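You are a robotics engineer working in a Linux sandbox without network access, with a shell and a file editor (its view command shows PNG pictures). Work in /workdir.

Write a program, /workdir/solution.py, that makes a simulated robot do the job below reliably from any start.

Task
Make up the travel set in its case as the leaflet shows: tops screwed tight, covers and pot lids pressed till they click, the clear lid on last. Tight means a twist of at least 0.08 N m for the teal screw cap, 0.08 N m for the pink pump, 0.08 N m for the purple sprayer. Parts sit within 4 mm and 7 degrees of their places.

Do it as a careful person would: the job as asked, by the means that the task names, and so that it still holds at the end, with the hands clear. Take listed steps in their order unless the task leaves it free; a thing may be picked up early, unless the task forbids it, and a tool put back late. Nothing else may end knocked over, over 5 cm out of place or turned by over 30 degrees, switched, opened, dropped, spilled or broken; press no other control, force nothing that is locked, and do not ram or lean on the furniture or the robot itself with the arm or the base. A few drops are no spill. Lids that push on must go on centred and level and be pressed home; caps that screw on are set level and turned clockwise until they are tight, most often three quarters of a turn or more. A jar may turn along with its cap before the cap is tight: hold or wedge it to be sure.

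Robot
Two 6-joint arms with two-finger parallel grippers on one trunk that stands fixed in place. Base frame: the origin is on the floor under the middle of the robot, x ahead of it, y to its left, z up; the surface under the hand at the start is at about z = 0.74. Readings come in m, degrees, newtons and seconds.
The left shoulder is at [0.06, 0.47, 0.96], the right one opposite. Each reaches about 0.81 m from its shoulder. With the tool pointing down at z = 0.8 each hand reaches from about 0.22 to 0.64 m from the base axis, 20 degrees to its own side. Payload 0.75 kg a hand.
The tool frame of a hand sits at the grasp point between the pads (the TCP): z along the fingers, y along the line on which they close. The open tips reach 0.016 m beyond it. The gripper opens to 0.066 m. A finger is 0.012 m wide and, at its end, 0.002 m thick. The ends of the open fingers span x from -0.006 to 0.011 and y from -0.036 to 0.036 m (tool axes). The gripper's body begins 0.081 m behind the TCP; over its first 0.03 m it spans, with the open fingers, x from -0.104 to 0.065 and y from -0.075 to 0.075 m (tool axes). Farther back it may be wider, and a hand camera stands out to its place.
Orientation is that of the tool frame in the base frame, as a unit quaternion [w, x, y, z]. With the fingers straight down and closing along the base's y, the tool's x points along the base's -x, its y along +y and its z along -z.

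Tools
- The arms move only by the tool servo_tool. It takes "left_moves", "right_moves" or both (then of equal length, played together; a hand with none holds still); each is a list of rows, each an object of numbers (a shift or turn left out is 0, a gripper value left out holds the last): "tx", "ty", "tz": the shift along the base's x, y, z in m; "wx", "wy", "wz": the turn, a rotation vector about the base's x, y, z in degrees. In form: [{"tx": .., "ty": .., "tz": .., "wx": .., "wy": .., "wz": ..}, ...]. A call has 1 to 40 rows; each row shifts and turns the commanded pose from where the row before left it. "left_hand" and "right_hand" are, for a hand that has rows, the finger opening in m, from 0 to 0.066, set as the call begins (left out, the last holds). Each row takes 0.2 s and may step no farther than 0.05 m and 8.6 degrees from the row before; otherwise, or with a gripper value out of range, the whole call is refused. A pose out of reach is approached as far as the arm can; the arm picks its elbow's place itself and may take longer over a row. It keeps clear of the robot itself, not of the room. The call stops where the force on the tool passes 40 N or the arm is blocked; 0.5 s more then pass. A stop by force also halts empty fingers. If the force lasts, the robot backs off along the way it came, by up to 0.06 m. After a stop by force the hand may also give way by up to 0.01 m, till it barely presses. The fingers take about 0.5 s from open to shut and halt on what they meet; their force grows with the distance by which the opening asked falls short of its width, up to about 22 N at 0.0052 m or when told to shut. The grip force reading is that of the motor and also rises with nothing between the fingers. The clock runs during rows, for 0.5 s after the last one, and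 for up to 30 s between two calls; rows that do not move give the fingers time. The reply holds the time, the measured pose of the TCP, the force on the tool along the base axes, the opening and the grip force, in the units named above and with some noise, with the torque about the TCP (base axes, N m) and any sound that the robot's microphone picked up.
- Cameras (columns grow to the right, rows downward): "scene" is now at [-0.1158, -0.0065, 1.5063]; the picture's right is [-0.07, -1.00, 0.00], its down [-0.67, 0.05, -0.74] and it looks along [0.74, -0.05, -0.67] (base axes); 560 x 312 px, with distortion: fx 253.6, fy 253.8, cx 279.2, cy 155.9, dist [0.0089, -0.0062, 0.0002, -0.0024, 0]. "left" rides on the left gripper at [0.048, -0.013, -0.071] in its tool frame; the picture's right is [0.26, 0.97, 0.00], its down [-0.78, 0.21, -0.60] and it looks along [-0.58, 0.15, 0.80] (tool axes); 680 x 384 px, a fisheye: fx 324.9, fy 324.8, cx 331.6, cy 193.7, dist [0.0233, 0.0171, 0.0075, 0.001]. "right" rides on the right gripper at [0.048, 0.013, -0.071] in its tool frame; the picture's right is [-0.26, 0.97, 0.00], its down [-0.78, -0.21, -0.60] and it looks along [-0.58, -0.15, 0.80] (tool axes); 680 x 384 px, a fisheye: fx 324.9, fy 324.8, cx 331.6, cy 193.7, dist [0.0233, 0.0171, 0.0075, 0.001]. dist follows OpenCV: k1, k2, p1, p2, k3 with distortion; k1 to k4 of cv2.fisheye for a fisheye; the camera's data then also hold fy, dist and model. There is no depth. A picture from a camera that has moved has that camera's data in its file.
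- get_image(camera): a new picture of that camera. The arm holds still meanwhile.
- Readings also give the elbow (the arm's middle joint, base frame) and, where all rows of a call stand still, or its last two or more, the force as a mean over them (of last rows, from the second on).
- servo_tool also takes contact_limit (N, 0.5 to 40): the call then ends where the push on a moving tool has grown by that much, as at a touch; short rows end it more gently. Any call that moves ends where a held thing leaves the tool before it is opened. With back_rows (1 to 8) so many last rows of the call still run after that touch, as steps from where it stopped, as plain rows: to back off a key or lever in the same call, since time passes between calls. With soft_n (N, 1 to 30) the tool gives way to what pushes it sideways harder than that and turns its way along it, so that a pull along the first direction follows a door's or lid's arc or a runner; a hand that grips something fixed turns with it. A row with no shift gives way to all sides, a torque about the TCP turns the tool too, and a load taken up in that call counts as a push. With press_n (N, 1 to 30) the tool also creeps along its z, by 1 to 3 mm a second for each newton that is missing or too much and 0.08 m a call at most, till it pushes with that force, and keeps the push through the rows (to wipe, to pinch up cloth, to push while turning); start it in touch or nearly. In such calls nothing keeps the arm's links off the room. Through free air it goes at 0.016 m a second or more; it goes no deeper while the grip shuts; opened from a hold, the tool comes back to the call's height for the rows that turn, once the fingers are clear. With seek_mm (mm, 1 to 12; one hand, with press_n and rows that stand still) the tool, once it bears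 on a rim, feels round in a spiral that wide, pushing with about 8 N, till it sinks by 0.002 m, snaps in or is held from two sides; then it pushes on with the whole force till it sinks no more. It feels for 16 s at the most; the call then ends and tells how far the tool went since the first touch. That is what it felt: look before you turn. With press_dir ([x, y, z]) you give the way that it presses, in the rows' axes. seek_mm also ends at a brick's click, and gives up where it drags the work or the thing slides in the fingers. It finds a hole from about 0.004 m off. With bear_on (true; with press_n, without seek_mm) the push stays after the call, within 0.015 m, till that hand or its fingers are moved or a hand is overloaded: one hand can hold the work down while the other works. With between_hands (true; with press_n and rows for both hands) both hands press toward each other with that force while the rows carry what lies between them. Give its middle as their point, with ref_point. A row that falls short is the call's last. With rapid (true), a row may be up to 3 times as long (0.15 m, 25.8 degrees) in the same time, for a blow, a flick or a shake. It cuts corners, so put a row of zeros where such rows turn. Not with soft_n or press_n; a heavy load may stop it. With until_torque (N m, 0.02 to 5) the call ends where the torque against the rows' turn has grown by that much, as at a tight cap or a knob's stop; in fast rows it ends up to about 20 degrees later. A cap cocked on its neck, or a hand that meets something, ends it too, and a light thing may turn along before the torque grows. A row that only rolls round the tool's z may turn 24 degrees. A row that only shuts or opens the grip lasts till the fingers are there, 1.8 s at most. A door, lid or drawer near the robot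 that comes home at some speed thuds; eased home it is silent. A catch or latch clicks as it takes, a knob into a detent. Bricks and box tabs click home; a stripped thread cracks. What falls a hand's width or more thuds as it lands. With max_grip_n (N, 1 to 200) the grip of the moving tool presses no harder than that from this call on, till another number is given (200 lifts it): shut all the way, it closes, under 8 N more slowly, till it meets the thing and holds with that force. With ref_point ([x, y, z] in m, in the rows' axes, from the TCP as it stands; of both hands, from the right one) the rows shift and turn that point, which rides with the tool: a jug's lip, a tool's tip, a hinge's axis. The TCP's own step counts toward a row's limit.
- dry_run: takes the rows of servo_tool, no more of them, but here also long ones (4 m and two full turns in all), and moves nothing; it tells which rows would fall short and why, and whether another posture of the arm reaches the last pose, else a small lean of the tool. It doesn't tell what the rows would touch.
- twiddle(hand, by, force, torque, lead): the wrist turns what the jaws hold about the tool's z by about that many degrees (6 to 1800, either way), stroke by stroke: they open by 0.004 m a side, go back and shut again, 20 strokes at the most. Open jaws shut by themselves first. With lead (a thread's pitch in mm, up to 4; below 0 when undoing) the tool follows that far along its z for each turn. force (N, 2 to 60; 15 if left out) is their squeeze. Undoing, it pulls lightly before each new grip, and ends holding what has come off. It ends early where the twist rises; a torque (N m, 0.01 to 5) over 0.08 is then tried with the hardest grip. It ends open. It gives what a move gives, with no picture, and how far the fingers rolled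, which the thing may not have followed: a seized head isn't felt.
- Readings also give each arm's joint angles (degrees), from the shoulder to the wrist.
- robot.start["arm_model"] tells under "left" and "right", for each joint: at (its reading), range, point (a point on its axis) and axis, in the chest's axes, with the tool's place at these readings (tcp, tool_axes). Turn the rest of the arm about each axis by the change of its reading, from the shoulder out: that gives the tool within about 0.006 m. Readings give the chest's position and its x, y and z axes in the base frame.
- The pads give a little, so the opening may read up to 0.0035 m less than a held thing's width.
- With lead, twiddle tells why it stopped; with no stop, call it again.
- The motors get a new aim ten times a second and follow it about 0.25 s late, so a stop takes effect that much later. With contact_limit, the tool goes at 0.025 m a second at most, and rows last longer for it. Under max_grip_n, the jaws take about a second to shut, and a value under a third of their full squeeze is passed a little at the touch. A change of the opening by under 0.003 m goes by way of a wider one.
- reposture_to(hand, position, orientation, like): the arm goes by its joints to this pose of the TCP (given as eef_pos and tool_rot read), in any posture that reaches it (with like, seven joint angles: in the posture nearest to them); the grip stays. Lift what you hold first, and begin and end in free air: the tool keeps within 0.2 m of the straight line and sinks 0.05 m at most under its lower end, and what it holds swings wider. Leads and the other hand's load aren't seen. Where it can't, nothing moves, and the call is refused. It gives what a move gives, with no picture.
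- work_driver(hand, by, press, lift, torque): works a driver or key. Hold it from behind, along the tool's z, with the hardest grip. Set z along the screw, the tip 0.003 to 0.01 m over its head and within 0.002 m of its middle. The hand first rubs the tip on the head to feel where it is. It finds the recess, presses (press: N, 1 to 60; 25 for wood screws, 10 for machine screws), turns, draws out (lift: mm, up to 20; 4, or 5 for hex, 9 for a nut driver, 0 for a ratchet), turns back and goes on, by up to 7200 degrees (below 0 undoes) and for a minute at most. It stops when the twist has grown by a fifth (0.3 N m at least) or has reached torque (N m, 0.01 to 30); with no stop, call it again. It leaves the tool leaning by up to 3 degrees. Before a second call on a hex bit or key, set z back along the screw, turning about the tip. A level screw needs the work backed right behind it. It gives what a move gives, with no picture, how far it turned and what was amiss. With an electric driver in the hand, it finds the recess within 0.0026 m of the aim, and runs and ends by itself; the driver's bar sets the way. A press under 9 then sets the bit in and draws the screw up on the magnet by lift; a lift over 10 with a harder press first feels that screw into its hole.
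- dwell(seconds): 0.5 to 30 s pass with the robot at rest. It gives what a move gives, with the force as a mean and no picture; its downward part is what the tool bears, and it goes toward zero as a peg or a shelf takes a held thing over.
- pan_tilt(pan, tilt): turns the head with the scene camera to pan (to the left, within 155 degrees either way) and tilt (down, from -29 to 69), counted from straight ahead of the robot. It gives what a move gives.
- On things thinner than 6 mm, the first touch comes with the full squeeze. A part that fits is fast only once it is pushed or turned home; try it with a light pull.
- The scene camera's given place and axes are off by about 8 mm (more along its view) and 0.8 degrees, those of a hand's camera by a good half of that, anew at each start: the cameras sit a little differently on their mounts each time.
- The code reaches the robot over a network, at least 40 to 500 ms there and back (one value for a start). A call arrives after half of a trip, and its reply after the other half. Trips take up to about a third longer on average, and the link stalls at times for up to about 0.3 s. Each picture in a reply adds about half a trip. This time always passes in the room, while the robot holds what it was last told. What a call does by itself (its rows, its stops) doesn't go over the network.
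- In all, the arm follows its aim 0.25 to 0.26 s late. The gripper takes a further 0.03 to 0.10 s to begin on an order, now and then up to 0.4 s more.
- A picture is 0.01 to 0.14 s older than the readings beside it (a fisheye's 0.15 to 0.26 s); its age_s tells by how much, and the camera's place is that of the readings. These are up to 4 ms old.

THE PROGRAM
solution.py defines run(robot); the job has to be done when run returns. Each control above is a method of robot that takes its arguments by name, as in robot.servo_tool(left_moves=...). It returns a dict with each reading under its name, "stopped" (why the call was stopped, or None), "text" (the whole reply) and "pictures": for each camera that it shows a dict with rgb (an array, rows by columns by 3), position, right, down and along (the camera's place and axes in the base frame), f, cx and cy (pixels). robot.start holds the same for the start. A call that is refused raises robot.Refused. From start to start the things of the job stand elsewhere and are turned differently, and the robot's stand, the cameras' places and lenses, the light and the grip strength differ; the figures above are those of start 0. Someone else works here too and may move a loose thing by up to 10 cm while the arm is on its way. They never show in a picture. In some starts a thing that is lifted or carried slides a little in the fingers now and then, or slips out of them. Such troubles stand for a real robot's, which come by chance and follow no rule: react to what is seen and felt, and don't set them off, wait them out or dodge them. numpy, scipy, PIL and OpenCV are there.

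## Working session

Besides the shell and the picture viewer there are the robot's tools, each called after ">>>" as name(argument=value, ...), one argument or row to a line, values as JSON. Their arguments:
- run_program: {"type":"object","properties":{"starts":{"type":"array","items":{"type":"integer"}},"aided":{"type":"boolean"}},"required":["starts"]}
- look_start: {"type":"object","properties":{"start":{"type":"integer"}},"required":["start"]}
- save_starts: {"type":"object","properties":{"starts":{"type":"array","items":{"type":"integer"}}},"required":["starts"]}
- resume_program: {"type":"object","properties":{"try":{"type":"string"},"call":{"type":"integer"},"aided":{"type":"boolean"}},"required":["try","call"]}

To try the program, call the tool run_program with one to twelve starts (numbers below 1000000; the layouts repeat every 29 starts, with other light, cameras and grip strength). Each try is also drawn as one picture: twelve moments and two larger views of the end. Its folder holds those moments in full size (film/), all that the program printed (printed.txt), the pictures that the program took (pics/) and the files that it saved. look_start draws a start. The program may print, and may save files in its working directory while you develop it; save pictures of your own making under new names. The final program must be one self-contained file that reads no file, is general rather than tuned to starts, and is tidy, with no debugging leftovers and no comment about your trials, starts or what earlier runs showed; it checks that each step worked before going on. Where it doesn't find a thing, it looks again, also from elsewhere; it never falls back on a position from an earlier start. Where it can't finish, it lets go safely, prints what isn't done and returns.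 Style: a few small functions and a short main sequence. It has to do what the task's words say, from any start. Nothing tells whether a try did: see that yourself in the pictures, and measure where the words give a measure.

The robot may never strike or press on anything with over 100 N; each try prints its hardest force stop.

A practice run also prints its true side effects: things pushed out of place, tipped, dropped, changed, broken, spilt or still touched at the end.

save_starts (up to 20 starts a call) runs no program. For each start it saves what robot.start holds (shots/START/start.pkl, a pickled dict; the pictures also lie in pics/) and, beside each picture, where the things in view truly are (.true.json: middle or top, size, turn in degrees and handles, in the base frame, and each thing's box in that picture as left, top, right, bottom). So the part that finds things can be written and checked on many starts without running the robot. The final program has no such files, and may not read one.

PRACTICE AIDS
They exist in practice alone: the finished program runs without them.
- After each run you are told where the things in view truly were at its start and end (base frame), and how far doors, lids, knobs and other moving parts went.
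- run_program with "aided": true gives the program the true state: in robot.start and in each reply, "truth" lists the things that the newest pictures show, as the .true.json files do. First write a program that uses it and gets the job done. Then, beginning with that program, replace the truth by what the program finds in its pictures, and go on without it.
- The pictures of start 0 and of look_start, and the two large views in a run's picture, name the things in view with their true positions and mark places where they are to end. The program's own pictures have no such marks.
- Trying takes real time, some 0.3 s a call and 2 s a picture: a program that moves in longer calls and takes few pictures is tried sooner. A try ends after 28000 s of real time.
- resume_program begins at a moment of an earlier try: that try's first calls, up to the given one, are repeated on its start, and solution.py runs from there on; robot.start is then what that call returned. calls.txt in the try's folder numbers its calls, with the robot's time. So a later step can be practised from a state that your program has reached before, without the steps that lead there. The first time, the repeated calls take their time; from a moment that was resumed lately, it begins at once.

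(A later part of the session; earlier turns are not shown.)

```bash
cd /workdir && ls && ls src dev data && wc -l src/*.py && cat src/10_geometry.py src/20_things.py
```

```text
data
dev
pics
runs
shots
solution.py
src
start0
tru.py
v
data:
0.pkl
1.pkl
13.pkl
14.pkl
16.pkl
18.pkl
21.pkl
25.pkl
6.pkl
8.pkl
9.pkl

dev:
a20.py
a21.py
a22.py
a23.py
a24.py
a25.py
a26.py
a27.py
a28.py
a29.py
a30.py
an1.py
an10.py
an1b.py
an2.py
an3.py
an4.py
an5.py
an6.py
an7.py
an8.py
an9.py
b1.py
b2.py
b3.py
b4.py
b5.py
b6.py
b7.py
b8.py
base.py
cal13.pkl
cal13_old.pkl
cam.py
e1.py
e10.py
e11.py
e12.py
e2.py
e3.py
e4.py
e5.py
e6.py
e7.py
e8.py
e9.py
fing.pkl
lg
lib.py
mont.py
see.py
tr.pkl
xc.py
xp.py

src:
10_geometry.py
20_things.py
30_arm.py
40_view.py
50_calibrate.py
60_scene.py
  101 src/10_geometry.py
  209 src/20_things.py
  185 src/30_arm.py
  194 src/40_view.py
  108 src/50_calibrate.py
  178 src/60_scene.py
  975 total
"""Makes up the travel set in its case, in the leaflet's order.

Lengths are in mm and angles in degrees; poses are 4x4 matrices. The arms' readings are
calibrated against the case first, so that cameras and fingers share one accurate frame.
"""
import itertools
import re
from dataclasses import dataclass
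from functools import cached_property, lru_cache

import cv2
import numpy as np
from numpy.linalg import inv, norm
from scipy import ndimage
from scipy.spatial import ConvexHull


class Trouble(Exception):
    """A step did not work out."""


# ---------------------------------------------------------------- geometry

def pose(shift=(0, 0, 0), turn=(0, 0, 0)):
    matrix = np.eye(4)
    matrix[:3, :3] = cv2.Rodrigues(np.radians(np.array(turn, float)))[0]
    matrix[:3, 3] = shift
    return matrix


def spin(angle):
    return pose(turn=(0, 0, angle))


def pitch(angle):
    return pose(turn=(0, angle, 0))


def rise(height):
    return pose((0, 0, height))


def twist(matrix):
    """Shift and rotation vector of a pose."""
    turn = cv2.Rodrigues(np.ascontiguousarray(matrix[:3, :3]))[0].ravel()
    return np.r_[matrix[:3, 3], np.degrees(turn)]


def nudged(matrix, change):
    """The pose shifted, and turned about its own origin, along the outer axes."""
    result = pose(matrix[:3, 3] + change[:3], change[3:6])
    result[:3, :3] = result[:3, :3] @ matrix[:3, :3]
    return result


def difference(goal, start):
    """The change that nudges start to goal."""
    return np.r_[goal[:3, 3] - start[:3, 3], twist(goal @ inv(start))[3:]]


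def carry(matrix, points):
    return np.asarray(points) @ matrix[:3, :3].T + matrix[:3, 3]


def local(matrix, points):
    """The points as seen from the pose."""
    return (points - matrix[:3, 3]) @ matrix[:3, :3]


def unit(vectors):
    return vectors / (norm(vectors, axis=-1, keepdims=True) + 1e-12)


def heading(vector):
    return np.degrees(np.arctan2(vector[1], vector[0]))


def tilt(vector):
    """Angle from straight up."""
    return np.degrees(np.arctan2(norm(vector[:2]), vector[2]))


def wrap(angle):
    return (angle + 180) % 360 - 180


def solve(residual, spread, start=None, scale=np.inf, rounds=4):
    """Robust Gauss-Newton with a prior of the given spread about zero.

    Returns the solution, its residuals and its information matrix."""
    prior = np.diag(1 / np.square(np.array(spread, float)))
    x = np.zeros(len(spread)) if start is None else start
    for _ in range(rounds):
        error = residual(x)
        slopes = np.array([(residual(x + step) - error) / 0.01 for step in np.eye(len(x)) * 0.01])
        weighted = slopes / (1 + (error / scale) ** 2)
        information = weighted @ slopes.T + prior
        x = x - np.linalg.solve(information, weighted @ error + prior @ x)
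    return x, residual(x), information


# ---------------------------------------------------------------- shapes

TABLE, FELT, DECK = 740.0, 748.0, 780.0  # heights of the table, the board and the case's white top


def outline(half_x, half_y, radius=0, at=(0, 0, 0), step=3.0, inward=False):
    """Edges (rows of point, tangent, outward) round a level rectangle with rounded corners."""
    rows = []
    for quarter, signs in enumerate(((1, 1), (-1, 1), (-1, -1), (1, -1))):
        corner = np.r_[np.multiply(signs, (half_x - radius, half_y - radius)), 0] + at
        side = 2 * ((half_y if quarter % 2 else half_x) - radius)
        arc, straight = (np.arange(0.5, round(n / step)) / max(1, round(n / step)) for n in (1.57 * radius, side))
        for turned, gone in [(t, 0) for t in arc] + [(1, t) for t in straight]:
            outward, tangent = spin(90 * (quarter + turned))[:3, :2].T
            rows.append((corner + radius * outward + gone * side * tangent, tangent, -outward if inward else outward))
    return np.array(rows)


def segment(start, end, outward, count):
    return np.array([(point, unit(np.subtract(end, start)), outward) for point in np.linspace(start, end, count)])


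class Solid:
    """A convex body. Its shade is 1 if it is white, -1 if it is dark and 0 if it has its part's colour."""

    def __init__(self, points, shade=0):
        self.points, self.shade = np.array(points, float), shade
        self.hull = ConvexHull(self.points)
        planes = np.unique(self.hull.equations.round(4), axis=0)
        self.normals, self.offsets = planes[:, :3], planes[:, 3]
        self.low, self.high = self.points.min(axis=0), self.points.max(axis=0)
        self.middle, self.radius = (self.low + self.high) / 2, norm(self.high - self.low) / 2

    def gap(self, points, far=20):
        """How near the nearest of the points comes."""
        near = points[np.all((points > self.low - far) & (points < self.high + far), axis=1)]
        return (near @ self.normals.T + self.offsets).max(axis=1).min(initial=far)

    def met(self, eye, points, margin):
        """At what share of their length the lines from the eye to the points enter the body (inf if never)."""
        lines, shares = points - eye, np.full(len(points), np.inf)
        near = norm(self.middle - eye) ** 2 - (unit(lines) @ (self.middle - eye)) ** 2 < (self.radius + 1) ** 2
        rates = lines[near] @ self.normals.T + 1e-12
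        crossings = (margin - self.normals @ eye - self.offsets) / rates
        enter, leave = np.where(rates < 0, crossings, 0).max(axis=1), np.where(rates > 0, crossings, np.inf).min(axis=1)
        shares[near] = np.where(enter < leave, enter, np.inf)
        return shares

    def contour(self, eye, step):
        """The edges that bound the body as the eye sees it."""
        rays = self.points - eye
        local = rays @ np.linalg.svd(unit(rays).mean(axis=0)[None])[2].T
        ring = self.points[cv2.convexHull((local[:, 1:] / local[:, :1]).astype(np.float32), returnPoints=False)[:, 0]]
        sides = np.roll(ring, -1, axis=0) - ring
        ends = np.cumsum(norm(sides, axis=1))
        stations = np.arange(step / 2, ends[-1], step)
        index = np.searchsorted(ends, stations)
        tangents = unit(sides[index])
        points = ring[index] + sides[index] + tangents * (stations - ends[index])[:, None]
        return np.stack([points, tangents, unit(points - points.mean(axis=0))], axis=1)

    def skin(self, step):
        """Points spread over the surface."""
        weights = np.array([(a, b, 24 - a - b) for a in range(25) for b in range(25 - a)]) / 24
        points = np.concatenate(weights @ self.points[self.hull.simplices])
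        points = points[np.argsort(-norm(points - points.mean(axis=0), axis=1))]
        return points[np.unique(np.floor(points / step), axis=0, return_index=True)[1]]


def ring(height, half_x, half_y, radius):
    angles = np.radians(np.add.outer((0, 90, 180, 270), np.linspace(0.01, 89.99, 10))).ravel()
    spokes = np.c_[np.cos(angles), np.sin(angles)]
    return np.c_[np.sign(spokes) * (half_x - radius, half_y - radius) + radius * spokes, np.full(40, height)]


def loft(*rings, shade=0):
    return Solid(np.concatenate([ring(*measures) for measures in rings]), shade)


def drum(radius, bottom, top, shade=0):
    return loft((bottom, radius, radius, radius), (top, radius, radius, radius), shade=shade)


def box(*spans):
    return Solid(list(itertools.product(*spans)))


def rims(half_x, half_y, height):
    """The bright beads round the clear lid."""
    return [Solid(carry(spin(90 * side) @ pose((out, 0, height), (90, 0, 0)), drum(1.2, 6 - half, half - 6).points[::4]), 1)
            for side, (out, half) in enumerate([(half_x, half_y), (half_y, half_x)] * 2)]


@dataclass(eq=False)
class Kind:
    """A sort of part. Its frame has z along its axis, from the rim that it is set down with."""
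    solids: list  # what shows of it
    grips: list  # height, width there, step of the directions from which it can be gripped there
    lead: float  # from this height over its seat it must go straight down
    entry: float  # at this height the close fit begins
    slack: float = 0  # this much is left to be screwed or pressed
    period: int = 0  # the turn after which it is the same; 0 if it is round
    tilts: tuple = (0, 90, 180)  # at which it can rest
    shell: list = None  # the room it takes up, if that is more than shows

    @property
    def bodies(self):
        return self.shell or self.solids

    @property
    def middle(self):
        return self.solids[0].middle

    @cached_property
    def skin(self):
        return np.concatenate([solid.skin(max(7, solid.radius / 6)) for solid in self.bodies])

    def resting(self, spot, angle, yaw):
        """Its pose when it rests with its middle over the spot."""
        turned = spin(yaw) @ pitch(angle) @ pose(-self.middle)
        return pose(spot) @ rise(-carry(turned, self.skin)[:, 2].min()) @ turned


BOTTLE = Kind([loft((0, 16.6, 16.6, 5.4), (1.5, 17.4, 17.4, 6.2), (61.7, 17.4, 17.4, 6.2), (64.8, 16.4, 16.4, 6.7)),
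               drum(8.7, 64.8, 84)], [(50, 35, 90), (77, 17.5, 15)], 26, 26, period=360, tilts=(0, 90))
CAP = Kind([drum(12.9, 0, 17.9)], [(11, 26, 15)], 15, 15, 6)
PUMP = Kind([drum(12.9, 0, 17.5), drum(9.6, 17.5, 24.3), drum(6.5, 30.5, 40.8, 1), drum(1.6, -47.8, 0, 1)],
            [(10, 26, 15)], 63, 15, 6, tilts=(88, 105))
COVER = Kind([loft((0, 12.85, 12.85, 12.85), (26, 12.85, 12.85, 12.85), (28, 11.5, 11.5, 11.5))], [(17, 26, 15)], 24, 7, 1.5)
POT = Kind([drum(19.6, 0, 30.5), drum(16.7, 30.5, 39.6)], [(24.5, 39, 15)], 14, 14)
POT_LID = Kind([drum(19.7, 0, 15.8)], [(10.5, 39, 15)], 9, 9, 1.5)
CLEAR_LID = Kind([loft((116.6, 33.8, 5.7, 3), (118.2, 34.8, 6.7, 3.8), (134.3, 34.8, 6.7, 3.8), (135.9, 33.8, 5.7, 3), shade=-1)]
                 + rims(88.5, 61.45, 114.3) + rims(88.5, 61.45, 3.3), [(128, 13.5, 180)], 112, 18, period=180, tilts=(0,),
                 shell=[box((-90, 90), (-63, 63), (0, 116.5)), box((-35, 35), (-6.7, 6.7), (116.5, 136))])


@dataclass(eq=False)
class Part:
    name: str
    colour: str
    kind: Kind
    seat: np.ndarray  # where it belongs, in the case's frame
    place: np.ndarray = None  # where it is, if that is known
    seated: bool = False

    @property
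    def middle(self):
        return carry(self.place, self.kind.middle)

    def turn_over(self):
        self.place = self.place @ rise(self.kind.solids[-1].high[2]) @ pitch(180)


def leaflet():
    """The parts in the order of the leaflet's steps. The bottles' labels face the pots."""
    square, circular = {"teal": 56, "pink": 0, "purple": -56}, {"yellow": 32, "green": -32}
    steps = [(colour, "bottle", BOTTLE, (27, y, -26)) for colour, y in square.items()]
    steps += [("teal", "screw cap", CAP, (27, 56, 43)), ("pink", "pump", PUMP, (27, 0, 43)), ("purple", "sprayer", PUMP, (27, -56, 43))]
    steps += [(colour, "cover", COVER, (27, square[colour], 60.5)) for colour in ("pink", "purple")]
    steps += [(colour, "pot", POT, (-29, y, -14)) for colour, y in circular.items()]
    steps += [(colour, "pot lid", POT_LID, (-29, y, 17)) for colour, y in circular.items()]
    return ([Part(f"{colour} {name}", colour, kind, pose(at, (0, 0, 180))) for colour, name, kind, at in steps]
            + [Part("clear lid", "navy", CLEAR_LID, pose((0, 0, -18), (0, 0, 90)))])


# The case's frame: middle of its white top, x from the pots toward the bottles.
CASE_CUTOUTS = ([(18.05, 18.05, 6, (27, y, 0)) for y in (-56, 0, 56)]
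                + [(3.7, 17.8, 0, (51.2, y, 0)) for y in (-56, 0, 56)]
                + [(20.2, 20.2, 20.2, (-29, y, 0)) for y in (-32, 32)]
                + [(7, 7, 0, (-29, y, 0)) for y in (-67.2, 67.2)])
CASE_EDGES = np.concatenate([outline(59.05, 86.05)] + [outline(*cutout, inward=True) for cutout in CASE_CUTOUTS])
CASE_BODIES = [box((-59, 59), (-86, 86), (-18, 0)), box((-65, 65), (-92, 92), (-32, -18))]
BOARD_HALVES, RACK = (155, 380), box((94, 126), (-335, -225), (0, 54))  # the felt board and the wooden rack on it


def both_fingers(points, opening):
    """Points of one finger, given from its tip's inner face, set on either side of the tool."""
    shifted = np.add(points, (0, opening / 2, 0))
    return [shifted, shifted * (1, -1, 1)]


def finger_edges(opening):
    edges = np.concatenate([segment((0, 0.08, 15.8), (7, 0.08, 15.75), (0, 0, 1), 8),
                            segment((-2.13, 0.28, 14), (-15.75, 3.98, -25), (-1, -1, 0), 20),
                            segment((8.88, 2.52, 14), (16.74, 19.52, -25), (1, 1, 0), 20)])
    edges[:, 0, 1] += opening / 2
    return np.concatenate([edges, edges * (1, -1, 1)])


def finger_pieces(opening):
    """The fingers as convex clouds of points, in the tool's frame."""
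    corners = np.array([(8.5, 0, 16), (8.5, 1.7, 16), (-1.5, 0, 16), (-1.5, 1.7, 16), (19.5, 5.3, -39),
                        (19.5, 25.6, -39), (-33, 8.5, -75), (-33, 27, -75), (10, 8.5, -75), (10, 30, -75)])
    wedge = np.concatenate([np.linspace(a, b, 5) for a, b in itertools.combinations(corners, 2)])
    ring = outline(10.5, 10.5, 10.5)[:, 0]
    knuckle = np.concatenate([np.c_[ring[:, 0] + 16.5, np.full(len(ring), y), ring[:, 1] - 50] for y in (5.8, 17, 28)])
    return both_fingers(wedge, opening) + both_fingers(knuckle, opening)


HAND_BODY = np.concatenate([box(*spans).skin(16) for spans in (
    ((-41, 25), (-78, 78), (-108, -62)), ((-33, 33), (-33, 33), (-235, -105)),
    ((42, 68), (-28, 28), (-93, -59)), ((-115, -35), (-28, 28), (-143, -92)))])


@lru_cache(maxsize=None)
def hand_points(opening):
    return np.concatenate([HAND_BODY] + [Solid(piece).skin(8) for piece in finger_pieces(opening)])
```

```bash
cd /workdir && cat src/30_arm.py src/40_view.py
```

```text
# ---------------------------------------------------------------- the arms

ELBOW, FOREARM, HAND_LENGTH = np.array([59.55, 0, 300]), 300.0, 199.75
UPPER_ARM, ELBOW_OFFSET = norm(ELBOW), tilt(ELBOW)
OPEN = 66.0
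JOINT_LOW = np.array([-100, -60, 30, -130, 12, -172])
JOINT_HIGH = np.array([100, 67.5, 150, 130, 122, 172])
STIFFNESS = np.radians([43, 300, 300, 150, 150, 10.4])  # N m per degree
DOWN = pitch(180)


def hand_pose(place, bearing, lean=0, roll=0):
    """Fingers down, their tips then swung out by lean toward the bearing."""
    return pose(place, (0, 0, bearing)) @ pitch(180 - lean) @ spin(roll)


class Arm:
    """One arm with its camera. Joint angles and poses are true ones unless named as read."""

    def __init__(self, robot, side):
        self.robot, self.side = robot, side
        self.sense = -1 if side == "left" else 1
        start = robot.start
        self.shoulder = np.round(1000 * np.add(start["chest position"], start["arm_model"][side]["point"][1]))
        self.base, self.offsets, self.balance = pose(self.shoulder), np.zeros(6), 1
        self.clicked = False
        self.note(start)
        self.mount = inv(self.read_tool(self.reading)) @ camera_pose(start["pictures"][side])
        self.trail, self.goal, self.loaded = np.zeros(6), self.joints, self.joints
        self.aim = self.unchain(pose(self.chain(self.reading)[:3, 3] + (0, 0, 10)) @ DOWN)

    def chain(self, q):
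        """The tool's pose from the shoulder."""
        elbow = spin(self.sense * q[0]) @ pitch(q[1]) @ pose(ELBOW, (0, q[2], 0))
        wrist = elbow @ pose((0, 0, FOREARM), (0, 0, self.sense * q[3])) @ pitch(q[4])
        return wrist @ pose((0, 0, HAND_LENGTH), (0, 0, self.sense * q[5]))

    def unchain(self, tool):
        """Joint angles for a pose from the shoulder; the arm is straight if it is too far."""
        wrist = tool[:3, 3] - HAND_LENGTH * tool[:3, 2]
        span = min(norm(wrist), UPPER_ARM + FOREARM - 0.01)
        lift = np.degrees(np.arccos((UPPER_ARM ** 2 + span ** 2 - FOREARM ** 2) / (2 * UPPER_ARM * span)))
        bend = np.degrees(np.arccos((span ** 2 - UPPER_ARM ** 2 - FOREARM ** 2) / (2 * UPPER_ARM * FOREARM)))
        upper, lower = tilt(wrist) - lift - ELBOW_OFFSET, bend + ELBOW_OFFSET
        rest = pitch(-upper - lower) @ spin(-heading(wrist)) @ tool
        return np.array([self.sense * heading(wrist), upper, lower, self.sense * heading(rest[:, 2]),
                         tilt(rest[:, 2]), self.sense * heading((-rest[2, 0], rest[2, 1]))])

    def tool_at(self, q):
        return self.base @ self.chain(q)

    def joints_for(self, tool):
        return self.unchain(inv(self.base) @ tool)

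    def read_tool(self, reading):
        return pose(self.shoulder) @ self.chain(reading)

    @property
    def joints(self):
        return self.reading + self.offsets

    @property
    def tool(self):
        return self.tool_at(self.joints)

    @staticmethod
    def sag(q):
        """How far the aim has to lead each joint to bear the arm's weight."""
        upper, lower = np.sin(np.radians([q[1] + ELBOW_OFFSET, q[1] + q[2]]))
        return np.array([0, -1.11 * upper - 0.75 * lower, -0.52 * lower, 0, 0, 0])

    def friction(self, q):
        """How far each joint trails its aim when it moves."""
        return np.array([0.25, 0.17 + 0.39 * abs(self.sag(q)[1]), 0.37, 0.08, 0.08, 0.38])

    def jacobian(self, q, point=(0, 0, 0)):
        """Shift and turn of a point of the tool (columns) for a degree of each joint (rows)."""
        here = self.tool_at(q) @ pose(point)
        return np.array([difference(self.tool_at(q + step) @ pose(point), here) for step in np.eye(6) / 100]) * 100

    def note(self, reply):
        rounded, place = np.delete(reply[self.side + "_joint angles"], 2), 1000 * np.array(reply[self.side + "_eef_pos"])
        self.reading = rounded + solve(lambda x: (self.read_tool(rounded + x)[:3, 3] - place) / 0.1, [0.03] * 6, rounds=1)[0]
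        self.opening = 1000 * reply[self.side + "_grip_width"]
        self.clicked |= bool(re.search(r"heard:.*(snap|click)", reply["text"]))
        self.stopped = reply["stopped"]

    def rows_to(self, aim, pace):
        """Rows that take the aim there along a straight line of the joints."""
        count = 1
        while True:
            tools = [self.read_tool(q) for q in np.linspace(self.aim, aim, count + 1)]
            steps = np.array([difference(b, a) for a, b in zip(tools, tools[1:])])
            excess = max(norm(steps[:, :3], axis=1).max() / pace, norm(steps[:, 3:], axis=1).max() / 8.4)
            if excess <= 1:
                self.aim = aim
                return list(steps / [1000, 1000, 1000, 1, 1, 1])
            count = max(count + 1, int(count * excess))

    def drive(self, aims=(), pace=48, opening=None, rest=0, **options):
        """Runs through the aims at so many mm a row, then stands still for so many rows."""
        lead = difference(self.chain(self.aim), self.chain(self.reading))
        steps = [step for aim in aims for step in self.rows_to(aim, pace)] + [np.zeros(6)] * rest
        rows = [dict(zip(("tx", "ty", "tz", "wx", "wy", "wz"), map(float, step))) for step in steps]
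        if opening is not None:
            options[self.side + "_hand"] = min(opening, OPEN) / 1000
        for first in range(0, len(rows), 40):
            self.note(self.robot.servo_tool(**{self.side + "_moves": rows[first:first + 40]}, **options))
            if self.stopped:
                self.aim = self.unchain(nudged(self.chain(self.reading), lead))
                self.goal = self.loaded = self.joints
                if "until_torque" not in options:
                    raise Trouble(self.stopped)
                return

    def move(self, *path, push=0, **options):
        """Goes through the joint angles, leading each by what weight, friction and a push downward take."""
        aims = []
        for q in path:
            loaded = q - push * np.degrees(self.jacobian(q)[:, 2]) / 1000 / STIFFNESS if push else q
            self.trail = np.clip(self.trail + 8 * (loaded - self.loaded), -1, 1)
            self.goal, self.loaded = q, loaded
            aims.append(loaded - self.offsets + self.sag(q) + self.friction(q) * self.trail)
        self.drive(aims, **options)

    def line(self, start, end, step=20):
        change = difference(end, start)
        count = int(max(norm(change[:3]) / step, norm(change[3:]) / 7)) + 1
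        return [self.joints_for(nudged(start, change * (k + 1) / count)) for k in range(count)]

    def glide(self, tool, step=12, **options):
        """Goes straight to a pose."""
        self.move(*self.line(self.tool_at(self.goal), tool, step), **options)

    def lowered(self, depth):
        """The pose last asked for, but this far under where the tool is."""
        tool = self.tool_at(self.goal)
        return rise(self.tool[2, 3] - depth - tool[2, 3]) @ tool

    def grip(self, opening, force=200):
        self.drive(rest=1, opening=opening, max_grip_n=force)

    def wrist_step(self, point, shift):
        """The turn of the wrist that shifts a point of the tool sideways. The wrist has the least friction."""
        slopes = self.jacobian(self.goal, point)[3:] * (1, 1, 0.3, 0.3, 0.3, 1)
        return np.r_[0, 0, 0, np.linalg.lstsq(slopes.T, np.r_[shift[:2], 0, 0, 0, 0])[0]]

    def settle(self, tool, point=(0, 0, 0), tolerance=0.5):
        """Brings a point of the tool to its place in free air. A wag of the hand frees the joints."""
        for wag in (1.5, -1.5, 1.5, -1.5, 1.5):
            error = carry(tool, point) - carry(self.tool, point)
            if norm(error) > 2.8:
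                self.glide(pose(0.8 * error) @ self.tool_at(self.goal))
            elif norm(error[:2]) > tolerance:
                self.trail[:3] = 0
                q = self.goal + self.wrist_step(point, 0.75 * error)
                self.move(q + (0, 0, 0, 0, 0, wag), q)

    def reckon_aim(self):
        """The robot does not tell its aim, and stops change it: in free air it follows from the readings."""
        error = difference(self.chain(self.reading + self.sag(self.joints) + self.friction(self.joints) * self.trail),
                           self.chain(self.aim))
        trust = np.clip(max(norm(error[:3]) / 6, norm(error[3:]) / 2), 0.4, 1)
        self.aim = self.unchain(nudged(self.chain(self.aim), trust * error))

    def within_reach(self, tool, reach=585):
        wrist = carry(tool, (0, 0, -HAND_LENGTH)) - self.base[:3, 3]
        spare = np.sqrt(max(reach ** 2 - wrist[2] ** 2, 0)) - norm(wrist[:2])
        return pose(min(spare, 0) * unit(wrist * (1, 1, 0))) @ tool

    def strain(self, tool):
        """How awkward the pose is for the arm; inf if it is out of its range."""
        q = self.joints_for(tool)
        if np.any((q < JOINT_LOW) | (q > JOINT_HIGH)):
            return np.inf
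        return np.clip([(58 - q[2]) / 10, (28 - q[4]) / 8, (abs(q[3]) - 70) / 30, (abs(q[5]) - 120) / 50], 0, None).sum()

    def look(self):
        picture = self.robot.get_image(camera=self.side)["pictures"][self.side]
        view = View(picture, self.tool @ self.mount, self.balance)
        for piece in finger_pieces(self.opening):
            view.hidden |= view.cover(carry(self.tool, piece), 2)
        return view


# ---------------------------------------------------------------- pictures

def camera_pose(picture):
    u, _, v = np.linalg.svd(np.c_[picture["right"], picture["down"], picture["along"]])
    matrix = pose(1000 * np.array(picture["position"]))
    matrix[:3, :3] = u @ v
    return matrix


def sample(image, pixels):
    return cv2.remap(image, pixels.astype(np.float32), None, cv2.INTER_LINEAR, borderMode=cv2.BORDER_REPLICATE)


def grown(mask, pixels):
    disc = cv2.getStructuringElement(cv2.MORPH_ELLIPSE, (2 * pixels + 1,) * 2)
    return cv2.dilate(mask.astype(np.uint8), disc) > 0


# Each colour's hue between the hues at which it has faded out, and its least saturation.
HUES = {"yellow": (36, 47, 100, 0.2), "green": (55, 104, 165, 0.13), "teal": (120, 180, 214, 0.13),
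        "purple": (225, 256, 320, 0.1), "pink": (268, 336, 392, 0.085), "navy": (170, 224, 278, 0.13)}


class View:
    """A picture with its camera's pose and the pixels that are of no use."""

    def __init__(self, picture, camera, balance=1):
        self.rgb = (picture["rgb"] * balance).astype(np.float32)
        self.tints = {}
        self.camera, self.eye = camera, camera[:3, 3]
        self.fisheye = picture["model"] == "fisheye"
        self.focal = np.array([picture["f"], picture["fy"]])
        self.centre = np.array([picture["cx"], picture["cy"]]) - 0.5
        self.distortion = np.array(picture["dist"], float)
        rows, columns = np.indices(self.rgb.shape[:2])
        self.hidden = np.hypot(columns - self.centre[0], rows - self.centre[1]) > 1.11 * self.focal[0]
        self.hidden[:2] = self.hidden[-2:] = self.hidden[:, :2] = self.hidden[:, -2:] = True

    def project(self, points):
        local = (points - self.eye) @ self.camera[:3, :3]
        radius, k = norm(local[..., :2], axis=-1) + 1e-9, self.distortion
        if self.fisheye:
            a = np.arctan2(radius, local[..., 2])
            bent = a * (1 + a * a * (k[0] + a * a * (k[1] + a * a * (k[2] + a * a * k[3]))))
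        else:
            a = np.minimum(radius / np.maximum(local[..., 2], 1), 2)
            bent = a * (1 + a * a * (k[0] + a * a * k[1]))
        return local[..., :2] * (bent / radius)[..., None] * self.focal + self.centre

    def rays(self, pixels):
        lens = cv2.fisheye if self.fisheye else cv2
        flat = ((np.reshape(pixels, (-1, 1, 2)) - self.centre) / self.focal).astype(float)
        flat = lens.undistortPoints(flat, np.eye(3), self.distortion)[:, 0]
        return unit(np.c_[flat, np.ones(len(flat))]) @ self.camera[:3, :3].T

    def on_level(self, pixels, height):
        rays = self.rays(pixels)
        return self.eye + rays * (height - self.eye[2]) / np.minimum(rays[:, 2:], -1e-3)

    def cover(self, points, margin=0):
        """The pixels that a convex thing takes up."""
        mask = np.zeros(self.hidden.shape, np.uint8)
        corners = np.clip(self.project(points), -2000, 2000) * 16
        cv2.fillConvexPoly(mask, cv2.convexHull(corners.astype(np.int32)), 1, shift=4)
        return grown(mask, margin)

    def shows(self, pixels):
        index = np.clip(np.round(pixels), 0, np.array(self.hidden.shape[::-1]) - 1).astype(int)
        return ~self.hidden[index[..., 1], index[..., 0]]

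    @cached_property
    def whiteness(self):
        return np.minimum.reduce(cv2.split(self.rgb))

    @cached_property
    def brightness(self):
        return np.maximum.reduce(cv2.split(self.rgb))

    def tint(self, colour):
        """How much of the colour each pixel has."""
        if colour not in self.tints:
            low, hue, high = np.radians(HUES[colour][:3])
            shares = [np.sin(np.radians([0, 120, 240]) - end) / np.sin(hue - end) for end in (low, high)]
            self.tints[colour] = np.minimum(*(self.rgb @ np.float32(share) for share in shares)).clip(0)
        return self.tints[colour]

    def saturation(self, colour, points):
        pixels = self.project(points)[None]
        return sample(self.tint(colour), pixels)[0] / (sample(self.brightness, pixels)[0] + 5)

    def patches(self, colour):
        if colour == "navy":  # walls and table have its hue, but are not darker than what is round them
            around = cv2.morphologyEx(self.whiteness, cv2.MORPH_CLOSE, np.ones((71, 71)))
            return (self.tint(colour) > HUES[colour][3] * self.brightness) & (self.whiteness < 0.75 * around)
        smooth = [cv2.GaussianBlur(image, (0, 0), 0.8) for image in (self.tint(colour), self.brightness)]
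        return smooth[0] > HUES[colour][3] * (smooth[1] + 25)

    def contours(self, place, solids):
        """For each solid, those of its bounding edges that none of the others crosses."""
        eye = carry(inv(place), self.eye)
        for solid in solids:
            edges = solid.contour(eye, max(1.2, solid.radius / 20))
            for other in solids:
                edges = edges if other is solid else edges[np.isinf(other.met(eye, edges[:, 0], 0.7))]
            yield solid, edges

    def edge_pixels(self, place, edges):
        """Where edges (rows of point, tangent, outward) show, with their outward normals."""
        pixels, ahead, outside = (self.project(carry(place, edges[:, 0] + 0.1 * step))
                                  for step in (0, edges[:, 1], edges[:, 2]))
        normals = unit((ahead - pixels)[:, ::-1] * [1, -1])
        return pixels, normals * np.sign(np.sum((outside - pixels) * normals, axis=1))[:, None]

    def match(self, place, edges, image, reach, least):
        """Pairs each edge point with the nearest steep outward fall of the image."""
        pixels, normals = self.edge_pixels(place, edges)
        if not len(edges):
            return Matches(self, edges[:, 0], pixels, normals, 0)
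        steps = np.arange(-reach - 2, reach + 2.1, 0.5)
        lines = pixels[:, None] + normals[:, None] * steps[:, None]
        along = normals[:, None, ::-1] * [1, -1]
        profile = sum(sample(image, lines + k * along) for k in (-1, 0, 1)) / 3
        fall = -2 * ndimage.gaussian_filter1d(profile, 1.5, axis=1, order=1)
        fall = fall if fall.ndim == 2 else norm(fall, axis=2)
        before, here, after, steps = fall[:, 3:-5], fall[:, 4:-4], fall[:, 5:-3], steps[4:-4]
        merit = here * (here >= before) * (here > after) * (here > least) * np.exp(-0.5 * (steps / reach) ** 2)
        merit *= self.shows(lines[:, 4:-4])
        best = np.arange(len(pixels)), merit.argmax(axis=1)
        bow = np.minimum(before[best] - 2 * here[best] + after[best], -1e-6)
        found = pixels + normals * (steps[best[1]] + 0.25 * (before[best] - after[best]) / bow)[:, None]
        shown = self.shows(pixels)
        good = shown & (merit[best] > 0)
        return Matches(self, edges[good, 0], found[good], normals[good], int(shown.sum()))


@dataclass
class Matches:
    view: View
    points: np.ndarray
    pixels: np.ndarray
    normals: np.ndarray
    sought: int

    def errors(self, place):
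        return np.sum((self.view.project(carry(place, self.points)) - self.pixels) * self.normals, axis=1)


@dataclass
class Fit:
    place: np.ndarray
    share: float  # of the edge points sought, those that agree
    count: int
    information: np.ndarray


def fit_edges(find_matches, guess, spread, reaches, pivot=None):
    """Moves a pose about a pivot till its edges lie on those in the pictures, searching ever more narrowly."""
    pivot = pose(guess[:3, 3]) if pivot is None else pivot
    offset = inv(pivot) @ guess
    change = np.zeros(7)  # the last entry: how far all edges bleed outward, in pixels

    def moved(x):
        return pivot @ pose(x[:3], x[3:6]) @ offset

    def residual(x):
        place = moved(x)
        return np.concatenate([group.errors(place) for group in groups] + [[]]) + x[6]

    for reach in reaches:
        groups = [group for group in find_matches(moved(change), reach) if group.sought]
        change, errors, information = solve(residual, np.r_[spread, 0.15], change, max(0.4, reach / 4), 3)
    count = int(np.sum(np.abs(errors) < max(0.9, 0.45 * reaches[-1])))
    return Fit(moved(change), count / max(1, sum(group.sought for group in groups)), count, information[:6, :6])


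def rough_fit(view, guess, edges, image, reach):
    """Slides, turns and scales the edges' picture to where it fits best; gives that pose."""
    slope = np.stack(np.gradient(cv2.GaussianBlur(image, (0, 0), 2.5))[::-1], axis=-1)
    slope *= (~view.hidden / (norm(slope, axis=2) + 4))[..., None]
    pixels, normals = view.edge_pixels(guess, edges)
    middle, limit = pixels.mean(axis=0), np.array(image.shape[::-1]) - 1
    shifts = np.mgrid[-reach:reach + 1:3, -reach:reach + 1:3].reshape(2, -1).T
    trials = []
    for angle, size in itertools.product((-6, -3, 0, 3, 6), (0.92, 0.96, 1, 1.04, 1.08)):
        shape = (pixels - middle) @ spin(angle)[:2, :2] * size + middle
        index = np.clip(np.round(shape).astype(int) + shifts[:, None], 0, limit)
        scores = -np.einsum("spk,pk->s", slope[index[..., 1], index[..., 0]], normals)
        trials.append((scores.max(), shape + shifts[scores.argmax()]))
    best = max(trials, key=lambda trial: trial[0])[1]
    change = solve(lambda x: (view.project(carry(nudged(guess, x), edges[:, 0])) - best).ravel() / 10,
                   (30, 30, 30, 3, 3, 3))[0]
    return nudged(guess, change)
```

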